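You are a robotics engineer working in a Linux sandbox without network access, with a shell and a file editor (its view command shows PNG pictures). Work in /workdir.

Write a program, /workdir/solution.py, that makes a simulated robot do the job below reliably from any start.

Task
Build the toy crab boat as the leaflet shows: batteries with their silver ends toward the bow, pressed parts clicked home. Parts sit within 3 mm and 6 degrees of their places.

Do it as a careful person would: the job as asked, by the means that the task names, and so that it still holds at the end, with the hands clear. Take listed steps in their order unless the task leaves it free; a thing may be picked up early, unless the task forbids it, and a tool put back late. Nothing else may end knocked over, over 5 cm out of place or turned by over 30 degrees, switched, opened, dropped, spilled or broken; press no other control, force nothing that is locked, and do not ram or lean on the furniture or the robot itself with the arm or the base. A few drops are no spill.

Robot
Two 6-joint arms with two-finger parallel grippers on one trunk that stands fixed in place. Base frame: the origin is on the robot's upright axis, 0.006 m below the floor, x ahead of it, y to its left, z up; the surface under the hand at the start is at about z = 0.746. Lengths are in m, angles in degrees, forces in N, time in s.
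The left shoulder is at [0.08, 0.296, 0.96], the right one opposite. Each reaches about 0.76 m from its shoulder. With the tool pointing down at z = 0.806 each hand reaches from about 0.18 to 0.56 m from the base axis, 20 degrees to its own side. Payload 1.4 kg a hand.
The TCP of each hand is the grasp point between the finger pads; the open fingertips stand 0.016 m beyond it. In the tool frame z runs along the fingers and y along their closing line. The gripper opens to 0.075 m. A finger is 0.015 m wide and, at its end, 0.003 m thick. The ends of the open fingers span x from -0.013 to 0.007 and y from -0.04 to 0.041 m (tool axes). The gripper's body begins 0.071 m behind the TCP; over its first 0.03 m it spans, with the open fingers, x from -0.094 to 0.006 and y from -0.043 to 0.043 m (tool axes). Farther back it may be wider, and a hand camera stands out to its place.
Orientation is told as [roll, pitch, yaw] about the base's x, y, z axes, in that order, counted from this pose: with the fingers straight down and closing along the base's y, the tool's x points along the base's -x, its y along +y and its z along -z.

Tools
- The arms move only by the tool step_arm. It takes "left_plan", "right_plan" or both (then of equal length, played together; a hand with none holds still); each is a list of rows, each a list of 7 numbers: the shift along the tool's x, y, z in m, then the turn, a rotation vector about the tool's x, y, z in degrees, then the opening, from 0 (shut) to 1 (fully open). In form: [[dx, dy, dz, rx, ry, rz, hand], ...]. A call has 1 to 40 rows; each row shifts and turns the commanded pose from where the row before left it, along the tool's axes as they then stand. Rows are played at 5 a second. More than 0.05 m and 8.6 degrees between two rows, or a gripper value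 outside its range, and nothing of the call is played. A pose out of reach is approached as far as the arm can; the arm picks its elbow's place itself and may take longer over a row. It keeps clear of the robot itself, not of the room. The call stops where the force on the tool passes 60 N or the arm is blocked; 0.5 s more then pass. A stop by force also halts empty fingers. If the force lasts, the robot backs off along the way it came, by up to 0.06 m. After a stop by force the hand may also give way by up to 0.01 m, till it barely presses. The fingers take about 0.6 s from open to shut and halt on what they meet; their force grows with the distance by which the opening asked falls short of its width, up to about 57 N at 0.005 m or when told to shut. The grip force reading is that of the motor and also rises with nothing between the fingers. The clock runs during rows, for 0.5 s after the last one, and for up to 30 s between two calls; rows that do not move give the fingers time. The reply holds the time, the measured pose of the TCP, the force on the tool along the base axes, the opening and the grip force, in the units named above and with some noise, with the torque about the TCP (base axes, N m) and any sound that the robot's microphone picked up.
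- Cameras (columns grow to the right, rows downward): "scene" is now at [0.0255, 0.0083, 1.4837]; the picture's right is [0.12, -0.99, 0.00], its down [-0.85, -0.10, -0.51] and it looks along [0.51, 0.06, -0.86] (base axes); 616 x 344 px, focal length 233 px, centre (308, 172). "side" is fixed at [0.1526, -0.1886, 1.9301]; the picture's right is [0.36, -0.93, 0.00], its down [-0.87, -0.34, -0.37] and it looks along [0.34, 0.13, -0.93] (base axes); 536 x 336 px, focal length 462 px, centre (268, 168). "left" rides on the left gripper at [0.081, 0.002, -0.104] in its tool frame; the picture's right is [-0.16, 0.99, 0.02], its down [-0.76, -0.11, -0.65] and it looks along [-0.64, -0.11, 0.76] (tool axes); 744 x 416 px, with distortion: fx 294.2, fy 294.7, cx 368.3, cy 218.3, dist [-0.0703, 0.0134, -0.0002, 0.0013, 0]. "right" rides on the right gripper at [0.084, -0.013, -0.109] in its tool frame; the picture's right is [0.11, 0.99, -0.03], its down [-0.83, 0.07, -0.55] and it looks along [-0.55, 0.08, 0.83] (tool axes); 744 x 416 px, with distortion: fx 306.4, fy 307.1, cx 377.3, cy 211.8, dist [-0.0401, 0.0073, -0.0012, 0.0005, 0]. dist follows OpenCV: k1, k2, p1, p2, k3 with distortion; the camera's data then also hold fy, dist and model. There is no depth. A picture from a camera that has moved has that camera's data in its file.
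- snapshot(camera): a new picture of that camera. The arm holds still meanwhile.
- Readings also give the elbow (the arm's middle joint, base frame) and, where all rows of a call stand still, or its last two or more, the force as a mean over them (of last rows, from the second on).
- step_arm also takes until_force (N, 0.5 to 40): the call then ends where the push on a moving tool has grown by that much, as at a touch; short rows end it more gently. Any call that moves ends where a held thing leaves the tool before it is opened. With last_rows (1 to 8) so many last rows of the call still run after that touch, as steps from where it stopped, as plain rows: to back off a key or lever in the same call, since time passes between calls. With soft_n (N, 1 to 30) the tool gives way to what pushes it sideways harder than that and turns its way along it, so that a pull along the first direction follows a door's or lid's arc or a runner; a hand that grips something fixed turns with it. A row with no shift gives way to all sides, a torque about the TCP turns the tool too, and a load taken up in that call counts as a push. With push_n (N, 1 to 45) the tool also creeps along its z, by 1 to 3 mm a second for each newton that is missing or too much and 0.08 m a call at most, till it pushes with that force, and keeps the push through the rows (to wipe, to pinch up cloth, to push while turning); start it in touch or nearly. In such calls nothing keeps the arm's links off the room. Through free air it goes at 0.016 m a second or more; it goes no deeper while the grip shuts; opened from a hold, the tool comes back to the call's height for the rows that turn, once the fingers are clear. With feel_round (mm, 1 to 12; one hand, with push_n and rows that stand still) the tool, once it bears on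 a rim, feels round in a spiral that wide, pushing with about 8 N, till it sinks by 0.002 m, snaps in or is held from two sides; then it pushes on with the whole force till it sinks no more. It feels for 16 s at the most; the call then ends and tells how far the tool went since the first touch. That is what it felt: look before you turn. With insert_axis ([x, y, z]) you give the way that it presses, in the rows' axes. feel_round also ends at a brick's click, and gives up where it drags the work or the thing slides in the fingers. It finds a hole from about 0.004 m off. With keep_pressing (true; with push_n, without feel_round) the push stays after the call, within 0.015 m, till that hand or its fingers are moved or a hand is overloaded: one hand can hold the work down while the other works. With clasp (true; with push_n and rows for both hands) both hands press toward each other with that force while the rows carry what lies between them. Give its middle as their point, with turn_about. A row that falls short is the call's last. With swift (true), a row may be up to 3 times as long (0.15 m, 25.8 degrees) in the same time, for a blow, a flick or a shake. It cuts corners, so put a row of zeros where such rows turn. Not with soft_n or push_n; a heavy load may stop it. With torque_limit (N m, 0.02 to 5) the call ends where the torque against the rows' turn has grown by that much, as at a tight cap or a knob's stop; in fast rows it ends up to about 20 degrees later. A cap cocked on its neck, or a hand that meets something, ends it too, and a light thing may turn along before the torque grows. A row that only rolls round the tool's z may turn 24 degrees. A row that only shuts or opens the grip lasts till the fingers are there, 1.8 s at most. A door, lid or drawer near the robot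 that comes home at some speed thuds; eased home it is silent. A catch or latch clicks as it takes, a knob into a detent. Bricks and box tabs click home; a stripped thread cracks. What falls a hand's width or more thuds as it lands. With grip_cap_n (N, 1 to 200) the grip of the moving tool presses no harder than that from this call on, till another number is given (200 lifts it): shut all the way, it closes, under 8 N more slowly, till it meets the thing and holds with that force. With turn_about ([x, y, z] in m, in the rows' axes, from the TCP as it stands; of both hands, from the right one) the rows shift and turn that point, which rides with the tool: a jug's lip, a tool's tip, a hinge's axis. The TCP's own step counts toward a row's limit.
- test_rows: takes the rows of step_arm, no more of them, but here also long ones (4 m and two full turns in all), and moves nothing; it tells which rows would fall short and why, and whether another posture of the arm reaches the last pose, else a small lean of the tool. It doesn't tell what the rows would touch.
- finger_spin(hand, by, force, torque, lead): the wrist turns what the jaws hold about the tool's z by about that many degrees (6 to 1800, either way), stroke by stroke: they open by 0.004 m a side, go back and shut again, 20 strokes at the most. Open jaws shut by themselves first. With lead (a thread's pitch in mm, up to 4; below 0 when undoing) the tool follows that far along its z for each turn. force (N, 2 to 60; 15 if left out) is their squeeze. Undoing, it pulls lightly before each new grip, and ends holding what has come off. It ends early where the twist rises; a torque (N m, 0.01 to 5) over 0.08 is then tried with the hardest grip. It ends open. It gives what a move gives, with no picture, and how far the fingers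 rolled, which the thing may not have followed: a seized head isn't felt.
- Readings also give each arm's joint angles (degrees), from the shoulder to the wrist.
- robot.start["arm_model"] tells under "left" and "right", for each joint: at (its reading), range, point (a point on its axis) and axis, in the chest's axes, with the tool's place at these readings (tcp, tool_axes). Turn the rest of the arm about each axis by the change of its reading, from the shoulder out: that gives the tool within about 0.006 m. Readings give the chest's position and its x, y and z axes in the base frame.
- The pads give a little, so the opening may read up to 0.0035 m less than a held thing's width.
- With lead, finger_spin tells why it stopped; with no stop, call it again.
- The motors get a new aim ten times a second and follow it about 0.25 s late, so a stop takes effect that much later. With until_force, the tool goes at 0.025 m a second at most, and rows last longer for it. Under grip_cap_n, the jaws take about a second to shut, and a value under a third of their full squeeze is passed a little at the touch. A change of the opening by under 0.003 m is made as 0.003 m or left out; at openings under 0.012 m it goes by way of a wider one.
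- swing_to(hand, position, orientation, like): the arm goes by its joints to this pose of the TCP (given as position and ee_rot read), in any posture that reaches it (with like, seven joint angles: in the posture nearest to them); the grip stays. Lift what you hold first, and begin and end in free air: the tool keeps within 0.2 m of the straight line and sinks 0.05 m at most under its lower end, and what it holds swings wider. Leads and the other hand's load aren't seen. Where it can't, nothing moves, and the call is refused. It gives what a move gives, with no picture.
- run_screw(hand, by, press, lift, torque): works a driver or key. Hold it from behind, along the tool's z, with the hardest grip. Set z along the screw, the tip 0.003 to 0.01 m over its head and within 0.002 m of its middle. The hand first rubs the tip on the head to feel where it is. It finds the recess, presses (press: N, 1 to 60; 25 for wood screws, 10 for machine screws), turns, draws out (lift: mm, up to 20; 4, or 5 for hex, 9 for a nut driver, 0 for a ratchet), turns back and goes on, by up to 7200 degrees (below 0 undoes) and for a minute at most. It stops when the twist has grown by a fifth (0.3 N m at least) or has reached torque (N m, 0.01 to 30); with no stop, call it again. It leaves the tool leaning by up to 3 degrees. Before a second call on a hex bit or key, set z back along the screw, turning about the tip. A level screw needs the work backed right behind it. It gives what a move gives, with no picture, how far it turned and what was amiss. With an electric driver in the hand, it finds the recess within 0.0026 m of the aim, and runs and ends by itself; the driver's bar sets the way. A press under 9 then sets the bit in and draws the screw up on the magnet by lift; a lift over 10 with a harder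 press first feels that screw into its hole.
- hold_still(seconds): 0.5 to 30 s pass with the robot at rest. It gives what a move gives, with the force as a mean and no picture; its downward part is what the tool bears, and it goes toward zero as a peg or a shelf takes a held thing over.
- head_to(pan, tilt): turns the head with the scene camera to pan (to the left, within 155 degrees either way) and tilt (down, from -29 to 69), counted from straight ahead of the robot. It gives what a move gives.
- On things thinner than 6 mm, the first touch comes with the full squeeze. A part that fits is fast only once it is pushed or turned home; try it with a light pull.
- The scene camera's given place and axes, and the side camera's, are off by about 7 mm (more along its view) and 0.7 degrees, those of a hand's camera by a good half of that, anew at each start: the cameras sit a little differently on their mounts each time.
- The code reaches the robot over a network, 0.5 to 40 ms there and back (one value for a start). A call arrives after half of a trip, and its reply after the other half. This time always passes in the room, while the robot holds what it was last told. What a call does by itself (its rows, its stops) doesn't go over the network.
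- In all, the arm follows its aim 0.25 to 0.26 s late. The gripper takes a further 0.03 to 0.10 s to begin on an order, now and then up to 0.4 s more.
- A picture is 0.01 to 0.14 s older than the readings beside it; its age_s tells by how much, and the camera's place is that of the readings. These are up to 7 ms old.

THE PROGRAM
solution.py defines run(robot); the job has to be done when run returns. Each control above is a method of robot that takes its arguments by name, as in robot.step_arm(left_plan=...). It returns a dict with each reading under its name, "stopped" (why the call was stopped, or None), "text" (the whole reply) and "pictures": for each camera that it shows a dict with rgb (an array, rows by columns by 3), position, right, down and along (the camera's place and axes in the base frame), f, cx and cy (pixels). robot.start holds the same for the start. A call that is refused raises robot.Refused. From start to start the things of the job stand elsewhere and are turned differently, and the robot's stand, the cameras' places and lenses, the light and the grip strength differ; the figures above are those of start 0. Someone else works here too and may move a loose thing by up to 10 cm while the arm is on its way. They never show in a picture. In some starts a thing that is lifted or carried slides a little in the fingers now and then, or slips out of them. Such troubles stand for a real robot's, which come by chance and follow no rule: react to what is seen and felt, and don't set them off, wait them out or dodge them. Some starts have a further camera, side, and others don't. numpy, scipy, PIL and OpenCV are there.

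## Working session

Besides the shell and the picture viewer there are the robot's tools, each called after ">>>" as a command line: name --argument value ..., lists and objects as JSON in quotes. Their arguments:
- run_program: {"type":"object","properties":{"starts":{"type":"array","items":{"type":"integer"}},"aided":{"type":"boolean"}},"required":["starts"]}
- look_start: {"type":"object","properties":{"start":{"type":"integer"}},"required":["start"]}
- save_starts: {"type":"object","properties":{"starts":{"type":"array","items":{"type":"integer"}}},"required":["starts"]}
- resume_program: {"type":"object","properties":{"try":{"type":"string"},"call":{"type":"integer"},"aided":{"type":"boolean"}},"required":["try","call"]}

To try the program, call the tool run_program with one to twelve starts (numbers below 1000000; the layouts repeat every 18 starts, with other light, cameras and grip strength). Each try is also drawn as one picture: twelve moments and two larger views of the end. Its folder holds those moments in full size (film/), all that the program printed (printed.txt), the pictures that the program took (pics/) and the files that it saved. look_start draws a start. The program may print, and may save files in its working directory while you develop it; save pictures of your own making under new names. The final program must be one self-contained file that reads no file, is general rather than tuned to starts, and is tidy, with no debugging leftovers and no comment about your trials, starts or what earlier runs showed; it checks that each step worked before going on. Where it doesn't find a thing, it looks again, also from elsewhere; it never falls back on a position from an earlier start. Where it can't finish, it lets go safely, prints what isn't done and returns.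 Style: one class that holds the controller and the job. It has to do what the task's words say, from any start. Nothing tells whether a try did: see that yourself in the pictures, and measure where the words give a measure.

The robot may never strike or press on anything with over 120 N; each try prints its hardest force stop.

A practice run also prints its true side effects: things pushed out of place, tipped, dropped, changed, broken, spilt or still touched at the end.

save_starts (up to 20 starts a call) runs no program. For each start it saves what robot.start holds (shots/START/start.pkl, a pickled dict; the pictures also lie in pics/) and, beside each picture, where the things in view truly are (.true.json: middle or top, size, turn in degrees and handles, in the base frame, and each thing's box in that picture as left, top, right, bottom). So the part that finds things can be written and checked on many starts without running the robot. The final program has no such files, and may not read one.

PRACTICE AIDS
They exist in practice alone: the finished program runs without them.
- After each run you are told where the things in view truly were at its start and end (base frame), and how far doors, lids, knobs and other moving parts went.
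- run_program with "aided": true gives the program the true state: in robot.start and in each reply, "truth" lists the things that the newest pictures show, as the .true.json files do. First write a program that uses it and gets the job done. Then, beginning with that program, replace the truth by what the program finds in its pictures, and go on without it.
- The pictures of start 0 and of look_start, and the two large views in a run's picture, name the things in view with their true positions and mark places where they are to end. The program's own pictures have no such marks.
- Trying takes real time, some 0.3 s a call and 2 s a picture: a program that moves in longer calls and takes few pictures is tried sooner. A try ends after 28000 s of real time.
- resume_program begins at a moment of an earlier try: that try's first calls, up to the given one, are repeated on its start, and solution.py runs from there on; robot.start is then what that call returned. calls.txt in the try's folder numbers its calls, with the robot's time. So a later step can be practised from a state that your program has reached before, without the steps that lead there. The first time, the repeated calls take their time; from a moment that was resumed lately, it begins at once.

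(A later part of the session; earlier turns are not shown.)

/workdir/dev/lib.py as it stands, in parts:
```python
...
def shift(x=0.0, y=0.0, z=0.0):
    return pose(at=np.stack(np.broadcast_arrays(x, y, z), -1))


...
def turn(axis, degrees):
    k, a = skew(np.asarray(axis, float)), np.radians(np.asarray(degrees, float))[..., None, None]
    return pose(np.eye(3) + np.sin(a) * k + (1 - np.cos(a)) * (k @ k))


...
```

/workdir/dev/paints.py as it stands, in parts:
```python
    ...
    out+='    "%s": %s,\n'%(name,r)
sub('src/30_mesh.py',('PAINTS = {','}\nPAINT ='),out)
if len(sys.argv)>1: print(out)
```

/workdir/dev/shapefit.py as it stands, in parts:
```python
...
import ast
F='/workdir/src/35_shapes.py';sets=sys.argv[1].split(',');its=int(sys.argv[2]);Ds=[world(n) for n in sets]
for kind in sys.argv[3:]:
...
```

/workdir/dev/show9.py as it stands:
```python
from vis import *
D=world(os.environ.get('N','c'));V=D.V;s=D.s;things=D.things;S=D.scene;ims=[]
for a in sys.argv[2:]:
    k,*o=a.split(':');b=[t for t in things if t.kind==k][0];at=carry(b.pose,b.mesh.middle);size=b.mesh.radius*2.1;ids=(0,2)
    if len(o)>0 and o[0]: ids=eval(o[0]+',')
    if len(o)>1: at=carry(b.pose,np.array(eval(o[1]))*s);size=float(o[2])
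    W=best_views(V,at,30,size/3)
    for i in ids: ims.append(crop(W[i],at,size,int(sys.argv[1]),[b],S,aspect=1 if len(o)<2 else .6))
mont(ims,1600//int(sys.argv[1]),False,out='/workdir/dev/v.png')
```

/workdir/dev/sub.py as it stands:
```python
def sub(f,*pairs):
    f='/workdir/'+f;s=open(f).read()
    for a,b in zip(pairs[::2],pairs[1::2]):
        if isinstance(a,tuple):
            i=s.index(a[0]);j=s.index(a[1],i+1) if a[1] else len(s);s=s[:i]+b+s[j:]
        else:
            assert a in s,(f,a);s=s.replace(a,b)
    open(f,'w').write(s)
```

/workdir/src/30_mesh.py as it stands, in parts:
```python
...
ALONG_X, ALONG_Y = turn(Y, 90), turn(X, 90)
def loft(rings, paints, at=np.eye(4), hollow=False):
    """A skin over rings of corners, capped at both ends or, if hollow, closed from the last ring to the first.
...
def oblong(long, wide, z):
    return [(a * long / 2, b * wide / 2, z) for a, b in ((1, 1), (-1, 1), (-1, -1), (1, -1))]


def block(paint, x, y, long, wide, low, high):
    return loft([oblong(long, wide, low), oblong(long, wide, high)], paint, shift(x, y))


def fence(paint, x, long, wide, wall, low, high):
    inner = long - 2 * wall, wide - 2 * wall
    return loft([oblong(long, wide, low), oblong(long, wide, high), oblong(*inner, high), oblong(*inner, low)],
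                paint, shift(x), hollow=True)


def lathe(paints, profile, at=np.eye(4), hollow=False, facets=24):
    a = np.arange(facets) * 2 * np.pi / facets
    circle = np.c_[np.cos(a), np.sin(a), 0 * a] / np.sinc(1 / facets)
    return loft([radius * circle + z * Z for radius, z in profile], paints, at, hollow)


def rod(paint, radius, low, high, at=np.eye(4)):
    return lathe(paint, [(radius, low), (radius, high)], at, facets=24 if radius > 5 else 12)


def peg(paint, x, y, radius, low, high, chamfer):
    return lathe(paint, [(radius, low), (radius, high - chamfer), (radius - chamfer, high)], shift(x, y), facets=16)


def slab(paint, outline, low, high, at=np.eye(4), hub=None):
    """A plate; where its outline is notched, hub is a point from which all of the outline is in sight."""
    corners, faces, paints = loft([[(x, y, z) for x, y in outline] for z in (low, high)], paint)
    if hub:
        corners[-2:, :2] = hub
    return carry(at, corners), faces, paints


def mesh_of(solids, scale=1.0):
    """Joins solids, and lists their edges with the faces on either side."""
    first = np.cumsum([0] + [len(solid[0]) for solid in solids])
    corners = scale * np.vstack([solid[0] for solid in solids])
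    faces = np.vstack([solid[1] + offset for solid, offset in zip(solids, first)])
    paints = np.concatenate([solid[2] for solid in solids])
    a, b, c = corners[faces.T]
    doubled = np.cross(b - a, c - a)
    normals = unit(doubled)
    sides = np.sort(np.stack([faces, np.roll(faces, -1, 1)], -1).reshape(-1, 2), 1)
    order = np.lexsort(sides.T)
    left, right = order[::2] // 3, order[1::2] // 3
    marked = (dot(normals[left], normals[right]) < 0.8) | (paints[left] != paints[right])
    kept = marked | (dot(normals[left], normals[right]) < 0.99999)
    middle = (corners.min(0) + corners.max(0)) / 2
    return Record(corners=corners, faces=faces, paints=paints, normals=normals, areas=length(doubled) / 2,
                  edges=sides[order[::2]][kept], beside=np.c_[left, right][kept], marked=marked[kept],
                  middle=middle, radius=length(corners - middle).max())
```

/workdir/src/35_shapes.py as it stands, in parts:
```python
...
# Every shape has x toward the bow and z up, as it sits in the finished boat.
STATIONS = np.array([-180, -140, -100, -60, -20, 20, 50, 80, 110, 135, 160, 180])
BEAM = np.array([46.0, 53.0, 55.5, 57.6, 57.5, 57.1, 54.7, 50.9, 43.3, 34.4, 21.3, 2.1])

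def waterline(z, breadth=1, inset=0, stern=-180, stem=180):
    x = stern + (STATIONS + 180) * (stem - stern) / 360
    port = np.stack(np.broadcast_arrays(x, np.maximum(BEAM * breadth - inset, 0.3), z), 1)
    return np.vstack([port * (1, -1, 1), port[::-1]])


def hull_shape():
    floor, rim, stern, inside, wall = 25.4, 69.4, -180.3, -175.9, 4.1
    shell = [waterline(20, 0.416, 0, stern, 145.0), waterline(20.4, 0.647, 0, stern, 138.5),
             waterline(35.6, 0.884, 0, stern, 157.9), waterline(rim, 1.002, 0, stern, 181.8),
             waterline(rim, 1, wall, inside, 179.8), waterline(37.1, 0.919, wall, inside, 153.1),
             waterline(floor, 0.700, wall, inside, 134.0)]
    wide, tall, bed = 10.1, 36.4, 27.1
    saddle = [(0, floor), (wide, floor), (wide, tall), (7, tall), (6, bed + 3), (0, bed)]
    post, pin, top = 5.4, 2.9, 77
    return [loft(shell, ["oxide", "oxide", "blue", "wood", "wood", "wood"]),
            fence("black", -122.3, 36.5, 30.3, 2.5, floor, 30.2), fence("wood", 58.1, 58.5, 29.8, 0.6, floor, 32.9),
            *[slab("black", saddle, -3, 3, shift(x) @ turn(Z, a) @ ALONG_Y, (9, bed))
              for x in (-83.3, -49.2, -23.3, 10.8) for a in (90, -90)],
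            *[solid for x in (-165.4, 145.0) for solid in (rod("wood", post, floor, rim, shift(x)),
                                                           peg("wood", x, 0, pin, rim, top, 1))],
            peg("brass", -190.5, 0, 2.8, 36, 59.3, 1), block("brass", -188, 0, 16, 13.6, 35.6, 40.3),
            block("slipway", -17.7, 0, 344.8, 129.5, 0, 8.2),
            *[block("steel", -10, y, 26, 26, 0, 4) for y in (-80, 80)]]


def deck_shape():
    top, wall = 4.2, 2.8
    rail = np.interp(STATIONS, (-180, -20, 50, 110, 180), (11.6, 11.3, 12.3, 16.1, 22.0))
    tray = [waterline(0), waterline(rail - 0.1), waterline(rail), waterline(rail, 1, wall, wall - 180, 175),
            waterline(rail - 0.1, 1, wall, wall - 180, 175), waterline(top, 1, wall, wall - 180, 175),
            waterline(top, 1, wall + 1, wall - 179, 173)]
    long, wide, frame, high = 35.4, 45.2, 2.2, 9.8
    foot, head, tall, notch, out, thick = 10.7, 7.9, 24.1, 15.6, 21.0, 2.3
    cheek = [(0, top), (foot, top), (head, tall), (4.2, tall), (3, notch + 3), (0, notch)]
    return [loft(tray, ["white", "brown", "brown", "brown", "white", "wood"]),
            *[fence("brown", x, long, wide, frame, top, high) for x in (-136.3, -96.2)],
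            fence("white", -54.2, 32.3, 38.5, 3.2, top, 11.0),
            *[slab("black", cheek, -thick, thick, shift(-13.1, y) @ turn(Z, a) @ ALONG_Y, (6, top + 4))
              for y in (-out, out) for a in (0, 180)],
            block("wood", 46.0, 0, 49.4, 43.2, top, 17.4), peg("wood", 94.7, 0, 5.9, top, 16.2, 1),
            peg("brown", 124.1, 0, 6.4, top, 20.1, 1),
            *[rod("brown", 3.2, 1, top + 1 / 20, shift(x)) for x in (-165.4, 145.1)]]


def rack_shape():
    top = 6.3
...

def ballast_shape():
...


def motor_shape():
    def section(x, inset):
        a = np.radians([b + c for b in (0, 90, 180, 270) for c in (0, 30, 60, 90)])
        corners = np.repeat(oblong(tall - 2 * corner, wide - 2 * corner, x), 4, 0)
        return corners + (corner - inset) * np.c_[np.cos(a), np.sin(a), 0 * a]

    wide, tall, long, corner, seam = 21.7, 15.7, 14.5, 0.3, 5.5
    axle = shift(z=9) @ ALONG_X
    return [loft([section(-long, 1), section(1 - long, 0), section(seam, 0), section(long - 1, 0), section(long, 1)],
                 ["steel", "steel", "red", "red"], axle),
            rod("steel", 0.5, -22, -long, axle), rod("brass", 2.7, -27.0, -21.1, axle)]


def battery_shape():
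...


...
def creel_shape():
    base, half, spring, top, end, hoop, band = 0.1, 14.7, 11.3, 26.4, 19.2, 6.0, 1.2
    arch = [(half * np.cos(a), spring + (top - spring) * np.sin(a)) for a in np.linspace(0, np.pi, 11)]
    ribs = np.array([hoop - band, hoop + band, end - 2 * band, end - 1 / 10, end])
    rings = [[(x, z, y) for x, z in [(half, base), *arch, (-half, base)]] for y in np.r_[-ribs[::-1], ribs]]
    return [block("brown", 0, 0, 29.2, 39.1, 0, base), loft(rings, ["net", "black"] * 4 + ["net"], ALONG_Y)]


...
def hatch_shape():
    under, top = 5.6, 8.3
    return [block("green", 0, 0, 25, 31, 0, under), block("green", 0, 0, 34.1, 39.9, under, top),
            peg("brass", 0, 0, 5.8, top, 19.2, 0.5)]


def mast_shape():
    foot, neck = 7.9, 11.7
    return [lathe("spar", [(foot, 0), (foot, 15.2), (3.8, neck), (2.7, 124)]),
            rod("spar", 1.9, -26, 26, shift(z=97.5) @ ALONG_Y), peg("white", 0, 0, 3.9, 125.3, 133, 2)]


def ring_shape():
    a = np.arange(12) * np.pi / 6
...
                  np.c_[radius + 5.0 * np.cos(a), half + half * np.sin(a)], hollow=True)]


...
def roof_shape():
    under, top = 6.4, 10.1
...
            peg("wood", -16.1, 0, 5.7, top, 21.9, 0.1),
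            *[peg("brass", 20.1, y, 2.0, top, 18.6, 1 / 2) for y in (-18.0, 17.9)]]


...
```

View /workdir/dev/v.png

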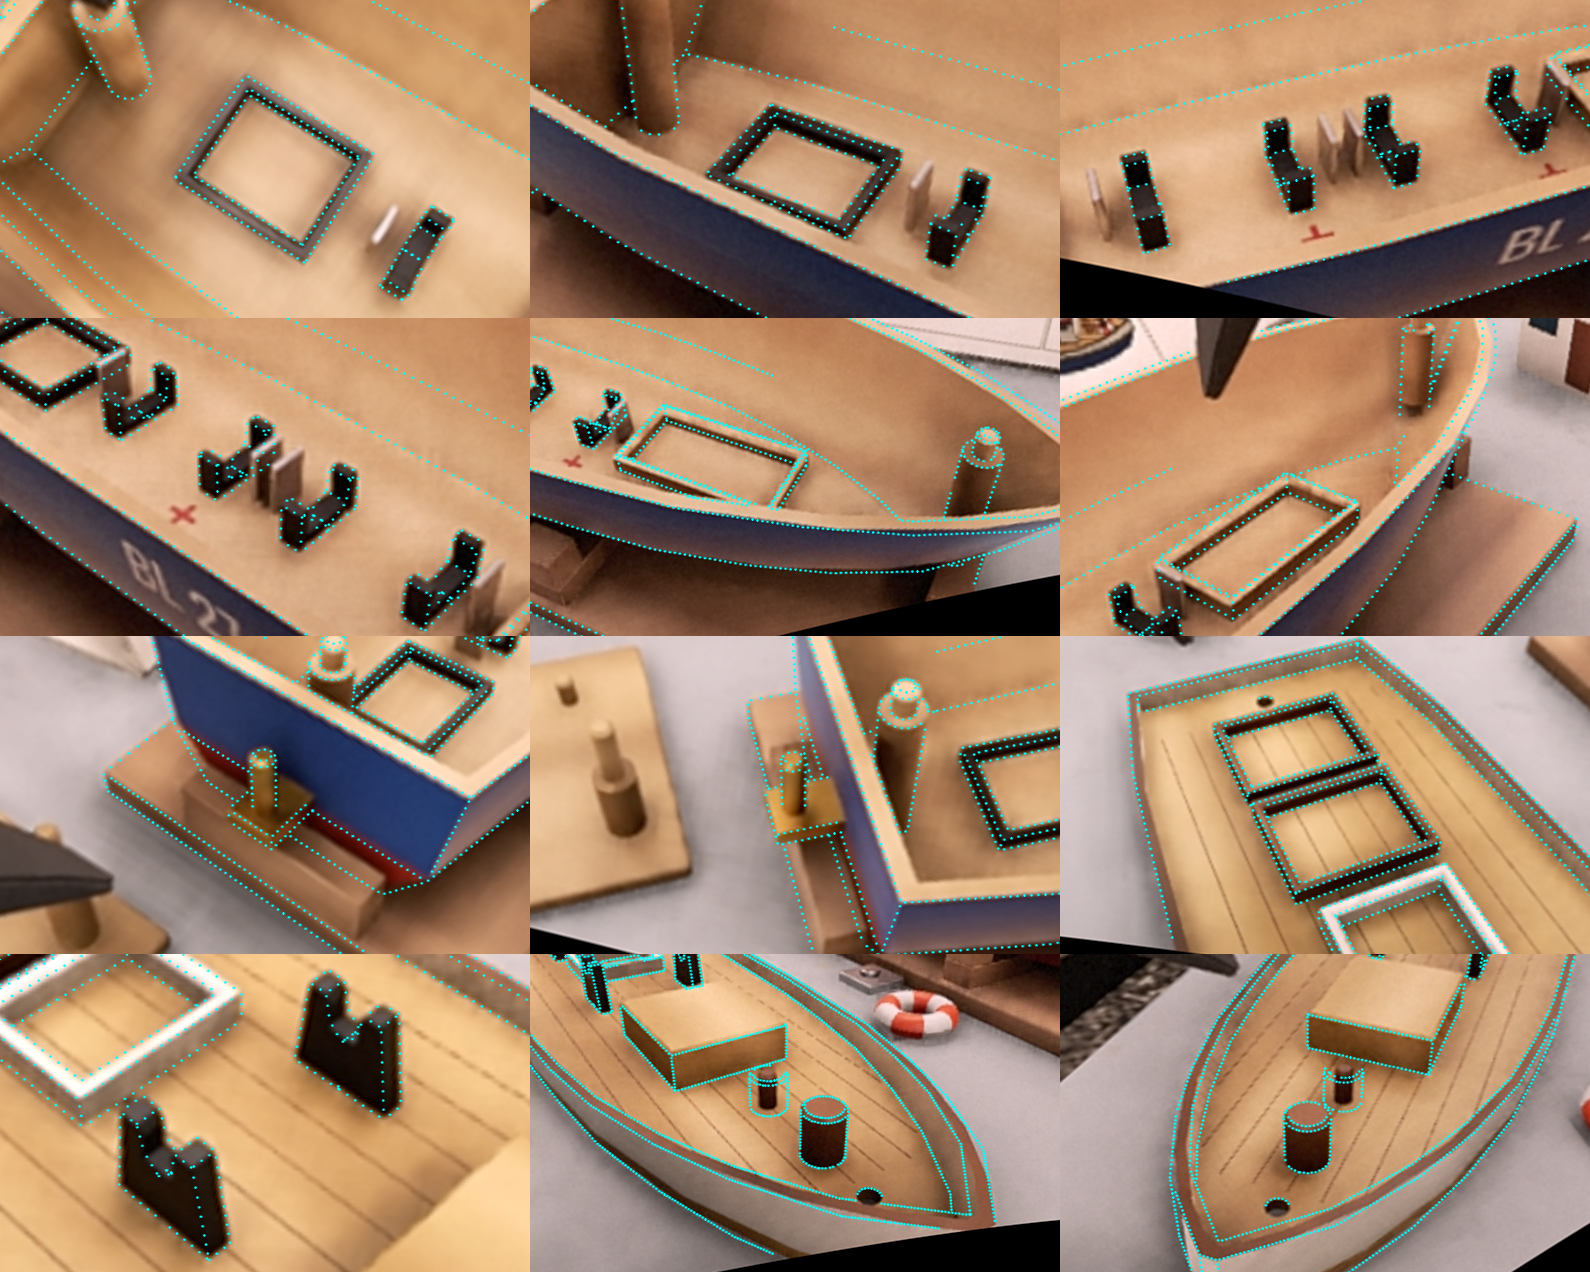

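```bash
cd /workdir/dev; python3 - <<'EOF'
from sub import sub
sub('src/30_mesh.py',"normals[right]) < 0.8)","normals[right]) < 0.6)")
sub('src/35_shapes.py',("STATIONS = ","\n\ndef waterline"),'''STATIONS = np.array([-180, -140, -100, -60, -20, 20, 50, 80, 110, 135, 155, 170, 180])
BEAM = np.array([46.0, 53.0, 55.5, 57.6, 57.5, 57.1, 54.7, 50.9, 43.3, 34.4, 23.5, 12.5, 2.1])
''',("def hull_shape","def ballast_shape"),'''def hull_shape():
    floor, rim, stern, inside, wall = 25.4, 69.4, -180.3, -175.9, 4.1
    shell = [waterline(20, 0.647, 0, stern, 138), waterline(35.6, 0.884, 0, stern, 157.9),
             waterline(rim, 1.0, 0, stern, 180.0), waterline(rim, 1, wall, inside, 176.0),
             waterline(40, 9 / 10, wall, inside, 158), waterline(floor, 2 / 3, wall, inside, 140)]
    wide, slot, tall, bed, thick, kerb, high = 10.1, 7.3, 37.0, 29.0, 2.9, 2.5, 30.2
    saddle = [(0, floor), (wide, floor), (wide, tall), (slot, tall), (slot, bed), (0, bed)]
    post, pin, span, plate, contact, tab = 5.4, 2.9, 17.0, 26.5, 10.0, 40.0
    cells = (-66.2, -6.2)
    return [loft(shell, ["oxide", "blue", "wood", "wood", "wood"]),
            fence("black", -122.3, 36.5, 30.3, kerb, floor, high), fence("wood", 58.1, 60.0, 30.0, kerb, floor, high),
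            *[slab("black", saddle, -thick, thick, shift(x + end) @ turn(Z, a) @ ALONG_Y, (9, floor + 1))
              for x in cells for end in (-span, span) for a in (90, -90)],
            *[block("steel", x + end, 0, 3 / 2, contact, floor, tab) for x in cells for end in (-plate, plate)],
            *[solid for x in (-165.4, 145.0) for solid in (rod("wood", post, floor, rim, shift(x)),
                                                           peg("wood", x, 0, pin, rim, 77, 1))],
            peg("brass", -190.5, 0, 2.8, 40, 59.3, 1), block("brass", -188, 0, 16, 13.6, 35.6, 40.3),
            block("slipway", -17.7, 0, 344.8, 129.5, 0, 8.2), block("slipway", -176.0, 0, 14.0, 66.0, 8, 20.0),
            *[block("steel", -10.0, y, 26.0, 26.0, 0, 4.0) for y in (-80.0, 80.0)]]


def deck_shape():
    top, wall = 4.2, 2.8
    rail = np.interp(STATIONS, (-180, -20, 50, 110, 155, 180), (11.6, 11.3, 12.3, 16.1, 20.0, 23.0))
    tray = [waterline(0), waterline(top), waterline(rail), waterline(rail, 1, wall, wall - 180, 176),
            waterline(top, 1, wall, wall - 180, 176), waterline(top, 1, wall + 1, wall - 179, 173)]
    long, wide, frame, high = 35.4, 45.2, 2.2, 9.8
    foot, head, tall, notch, out, thick = 10.7, 7.9, 24.1, 15.6, 21.0, 2.3
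    cheek = [(0, top), (foot, top), (head, tall), (4.2, tall), (3.0, notch), (0, notch)]
    return [loft(tray, ["brown", "white", "brown", "white", "wood"]),
            *[fence("black", x, long, wide, frame, top, high) for x in (-136.3, -96.2)],
            fence("white", -54.2, 32.3, 38.5, 3.0, top, 11.0),
            *[slab("black", cheek, -thick, thick, shift(-13.1, y) @ turn(Z, a) @ ALONG_Y, (6, top + 4))
              for y in (-out, out) for a in (0, 180)],
            block("wood", 46.0, 0, 49.4, 43.2, top, 17.4), peg("brown", 94.0, 0, 3.0, top, 16.2, 1),
            rod("brown", 6.4, top, 20.1, shift(124.1)),
            *[rod("brown", 3.2, 1, top + 1 / 20, shift(x)) for x in (-165.4, 145.1)]]


def rack_shape():
    top, out = 6.0, 25.0
    post = shift(78.0, -24.0)
    return [block("wood", 0, 0, 200, 90, 0, top), rod("wood", 2.5, top, 15.8, shift(75.2, 25.0)),
            rod("wood", 6.0, top, 32.0, post), rod("wood", 3.0, top, 50, post),
            *[solid for x in (-82.4, -48.4) for y in (-out, out) for solid in (
                block("wood", x, y, 6, 15, top, 9), *[block("wood", x, y + d, 6, 3, top, 16.6) for d in (-9, 9)])],
            *[block("wood", x, 0, 4.0, 36.0, top, 9.2) for x in (-2.4, 20.5)]]


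''',("def motor_shape","def battery_shape"),'''def motor_shape():
    def casing(paint, wide, tall, start, end):
        a = np.radians([b + c for b in (0, 90, 180, 270) for c in (0, 45, 90)])
        return loft([np.repeat(oblong(tall - 4, wide - 4, x), 3, 0) + r * np.c_[np.cos(a), np.sin(a), 0 * a]
                     for x, r in ((start, 1), (start + 1, 2), (end - 1, 2), (end, 1))], paint, axle)

    axle = shift(z=9) @ ALONG_X
    return [casing("steel", 23.0, 17.0, -15.0, 9), casing("red", 24.0, 18.0, 7.0, 15),
            rod("steel", 1, -22, -15, axle), rod("brass", 2.7, -27, -21.0, axle)]


''',("    base, half, spring","\n    arch"),"    base, half, spring, top, end, hoop, band = 4, 14.3, 11.0, 26.0, 19.0, 6.0, 1.0",
('            peg("wood", -16','\n            *[peg("brass"'),'            rod("wood", 6.0, top, 22.3, shift(-16.0)),',('            peg("brass", 0, 0,','\n'),'            rod("brass", 6.0, top, 19.5)]',
("def mast_shape","def ring_shape"),'''def mast_shape():
    foot = 8.0
    return [lathe("spar", [(foot, 0), (foot, 14.5), (4.0, 18), (3.0, 125)]),
            rod("spar", 2.0, -26, 26, shift(z=97.5) @ ALONG_Y),
            lathe("white", [(2, 124), (4.5, 127), (4.5, 130), (2, 133)], facets=12)]


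''',"for x in (-165.4, 145.1)","for x in (-165.4, 145.1)")
EOF
python3 ../build.py; python3 paints.py; python3 ../build.py; python3 shapefit.py c,2,6,8,11,17,4,12,9,14 4 motor creel hatch mast roof light battery; python3 shapefit.py c,6,8 6 deck; python3 ../build.py;python3 shapefit.py c,6,8 6 hull rack; python3 ../build.py; python3 paints.py; python3 ../build.py; python3 show9.py 400  'hull:0,4:-40,0,30:100' 'hull:0:90,0,35:180' 'hull:0:-190,0,45:130' 'deck:3:110,0,10:160' 'motor:0:-5,0,9:60' 'roof:0:0,0,9:110' 'rack:0:0,0,9:200'; sed -n '/^def ballast/,$p' ../src/35_shapes.py | grep -v '^$'
```

```text
motor 0.55->0.59 15>13.5 24>22.7 18>16.6 7>8 21>20.4
creel 0.69->0.72 14.3>15 11>10.5 26>26.7
hatch 0.69->0.69 19.5>18.9
mast 0.72->0.78 
roof 0.60->0.61 
light 0.66->0.67 
battery 0.75->0.76 
deck 0.71->0.66 20>19.5 23>21.9 15.6>17.1 20.1>19.3
hull 0.69->0.65 0.647>0.63 157.9>156 176>177.3 10>9.2 40>40.6 176>177.8 14>12.1 20>22 26>23.7 80>78.6 80>77.6
rack 0.66->0.61 78>78.7 24>24.6 6>5.4 32>32.6 16.6>17.9
def ballast_shape():
    return [block("lead", 0, 0, 53.6, 23.6, 0, 15.3)]
def motor_shape():
    def casing(paint, wide, tall, start, end):
        a = np.radians([b + c for b in (0, 90, 180, 270) for c in (0, 45, 90)])
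        return loft([np.repeat(oblong(tall - 4, wide - 4, x), 3, 0) + r * np.c_[np.cos(a), np.sin(a), 0 * a]
                     for x, r in ((start, 1), (start + 1, 2), (end - 1, 2), (end, 1))], paint, axle)
    axle = shift(z=9) @ ALONG_X
    return [casing("steel", 22.6, 17.0, -13.5, 9), casing("red", 22.7, 16.6, 8.0, 15),
            rod("steel", 1, -22, -15, axle), rod("brass", 2.6, -27, -20.4, axle)]
def battery_shape():
    radius, end = 6.8, 24.2
    return [lathe(["cell", "steel"], [(radius, -end), (radius, 9.3), (radius, end)], ALONG_X)]
def rudder_shape():
    radius, bore, foot, thick, aft, crown, fore = 6.7, 3.0, 18.3, 1.8, -35.8, 40.1, -9.0
    blade = [(-30.8, 0), (fore, 0), (fore, 20), (-6, 20), (-6, crown), (-16.0, crown), (aft, 22.0), (aft, 4.1)]
    return [lathe("oxide", [(radius, foot), (radius, 42), (bore, 42), (bore, foot)], hollow=True),
            slab("oxide", blade, -thick, thick, ALONG_Y)]
def creel_shape():
    base, half, spring, top, end, hoop, band = 4, 15.0, 10.5, 26.7, 19.2, 6.0, 1.2
    arch = [(half * np.cos(a), spring + (top - spring) * np.sin(a)) for a in np.linspace(0, np.pi, 11)]
    ribs = np.array([hoop - band, hoop + band, end - 2 * band, end - 1 / 10, end])
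    rings = [[(x, z, y) for x, z in [(half, base), *arch, (-half, base)]] for y in np.r_[-ribs[::-1], ribs]]
    return [block("brown", 0, 0, 28.9, 38.9, 0, base), loft(rings, ["net", "black"] * 4 + ["net"], ALONG_Y)]
def drum_shape():
    flange, inner, outer = 10.7, 14.5, 17.8
    return [rod("rope", 8.7, -inner, inner, ALONG_Y), rod("brass", 2.4, -26, 26, ALONG_Y),
            rod("brass", flange, inner, outer, ALONG_Y), rod("brass", flange, -outer, -inner, ALONG_Y)]
def hatch_shape():
    under, top = 5.7, 8.3
    return [block("green", 0, 0, 25, 31, 0, under), block("green", 0, 0, 34.1, 40.0, under, top),
            rod("brass", 5.8, top, 18.9)]
def mast_shape():
    foot = 7.9
    return [lathe("spar", [(foot, 0), (foot, 14.9), (3.7, 18), (2.7, 125)]),
            rod("spar", 1.8, -26, 26, shift(z=97.4) @ ALONG_Y),
            lathe("white", [(2, 124), (4.2, 127), (4.1, 130), (2, 133)], facets=12)]
def ring_shape():
    a = np.arange(12) * np.pi / 6
    radius, half = 12.5, 5.1
    return [lathe([(["orange"] * 3 + ["white"] * 3) * 4],
                  np.c_[radius + 5.0 * np.cos(a), half + half * np.sin(a)], hollow=True)]
def wheelhouse_shape():
    long, wide, sill, lintel = 56.2, 50.2, 24.6, 35.3
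    return [fence("white", 0, long, wide, 3.3, 0, 41.8),
            *[block("glass", long / 2, y, 1, 10.7, sill, lintel) for y in (-14.4, 0, 14.6)],
            *[block("glass", 13.5, y, 18.3, 1, sill, lintel) for y in (-wide / 2, wide / 2)],
            *[block("brown", -13.0, y, 15.5, 1, 3.5, 34.5) for y in (-wide / 2, wide / 2)]]
def roof_shape():
    under, top = 6.5, 10.2
    return [block("red", 0, 0, 49, 43, 0, under), block("red", 0, 0, 65.5, 55.5, under, top),
            rod("wood", 5.7, top, 22.2, shift(-16.1)),
            *[peg("brass", 20.1, y, 2.1, top, 18.5, 1 / 2) for y in (-18.0, 18.0)]]
def light_shape(paint):
    radius, glass, base = 6.6, 6.3, 3.9
    return [rod("black", radius, 0, base), lathe(paint, [(glass, base), (glass, 13.6), (2.8, 16.5)])]
def stack_shape():
    radius, bore, top = 10.7, 6.2, 35.0
    return [lathe(["yellow", "black", "black", "black", "yellow"],
                  [(radius, 0), (radius, 26.3), (radius, top), (bore, top), (bore, 0)], hollow=True)]
```

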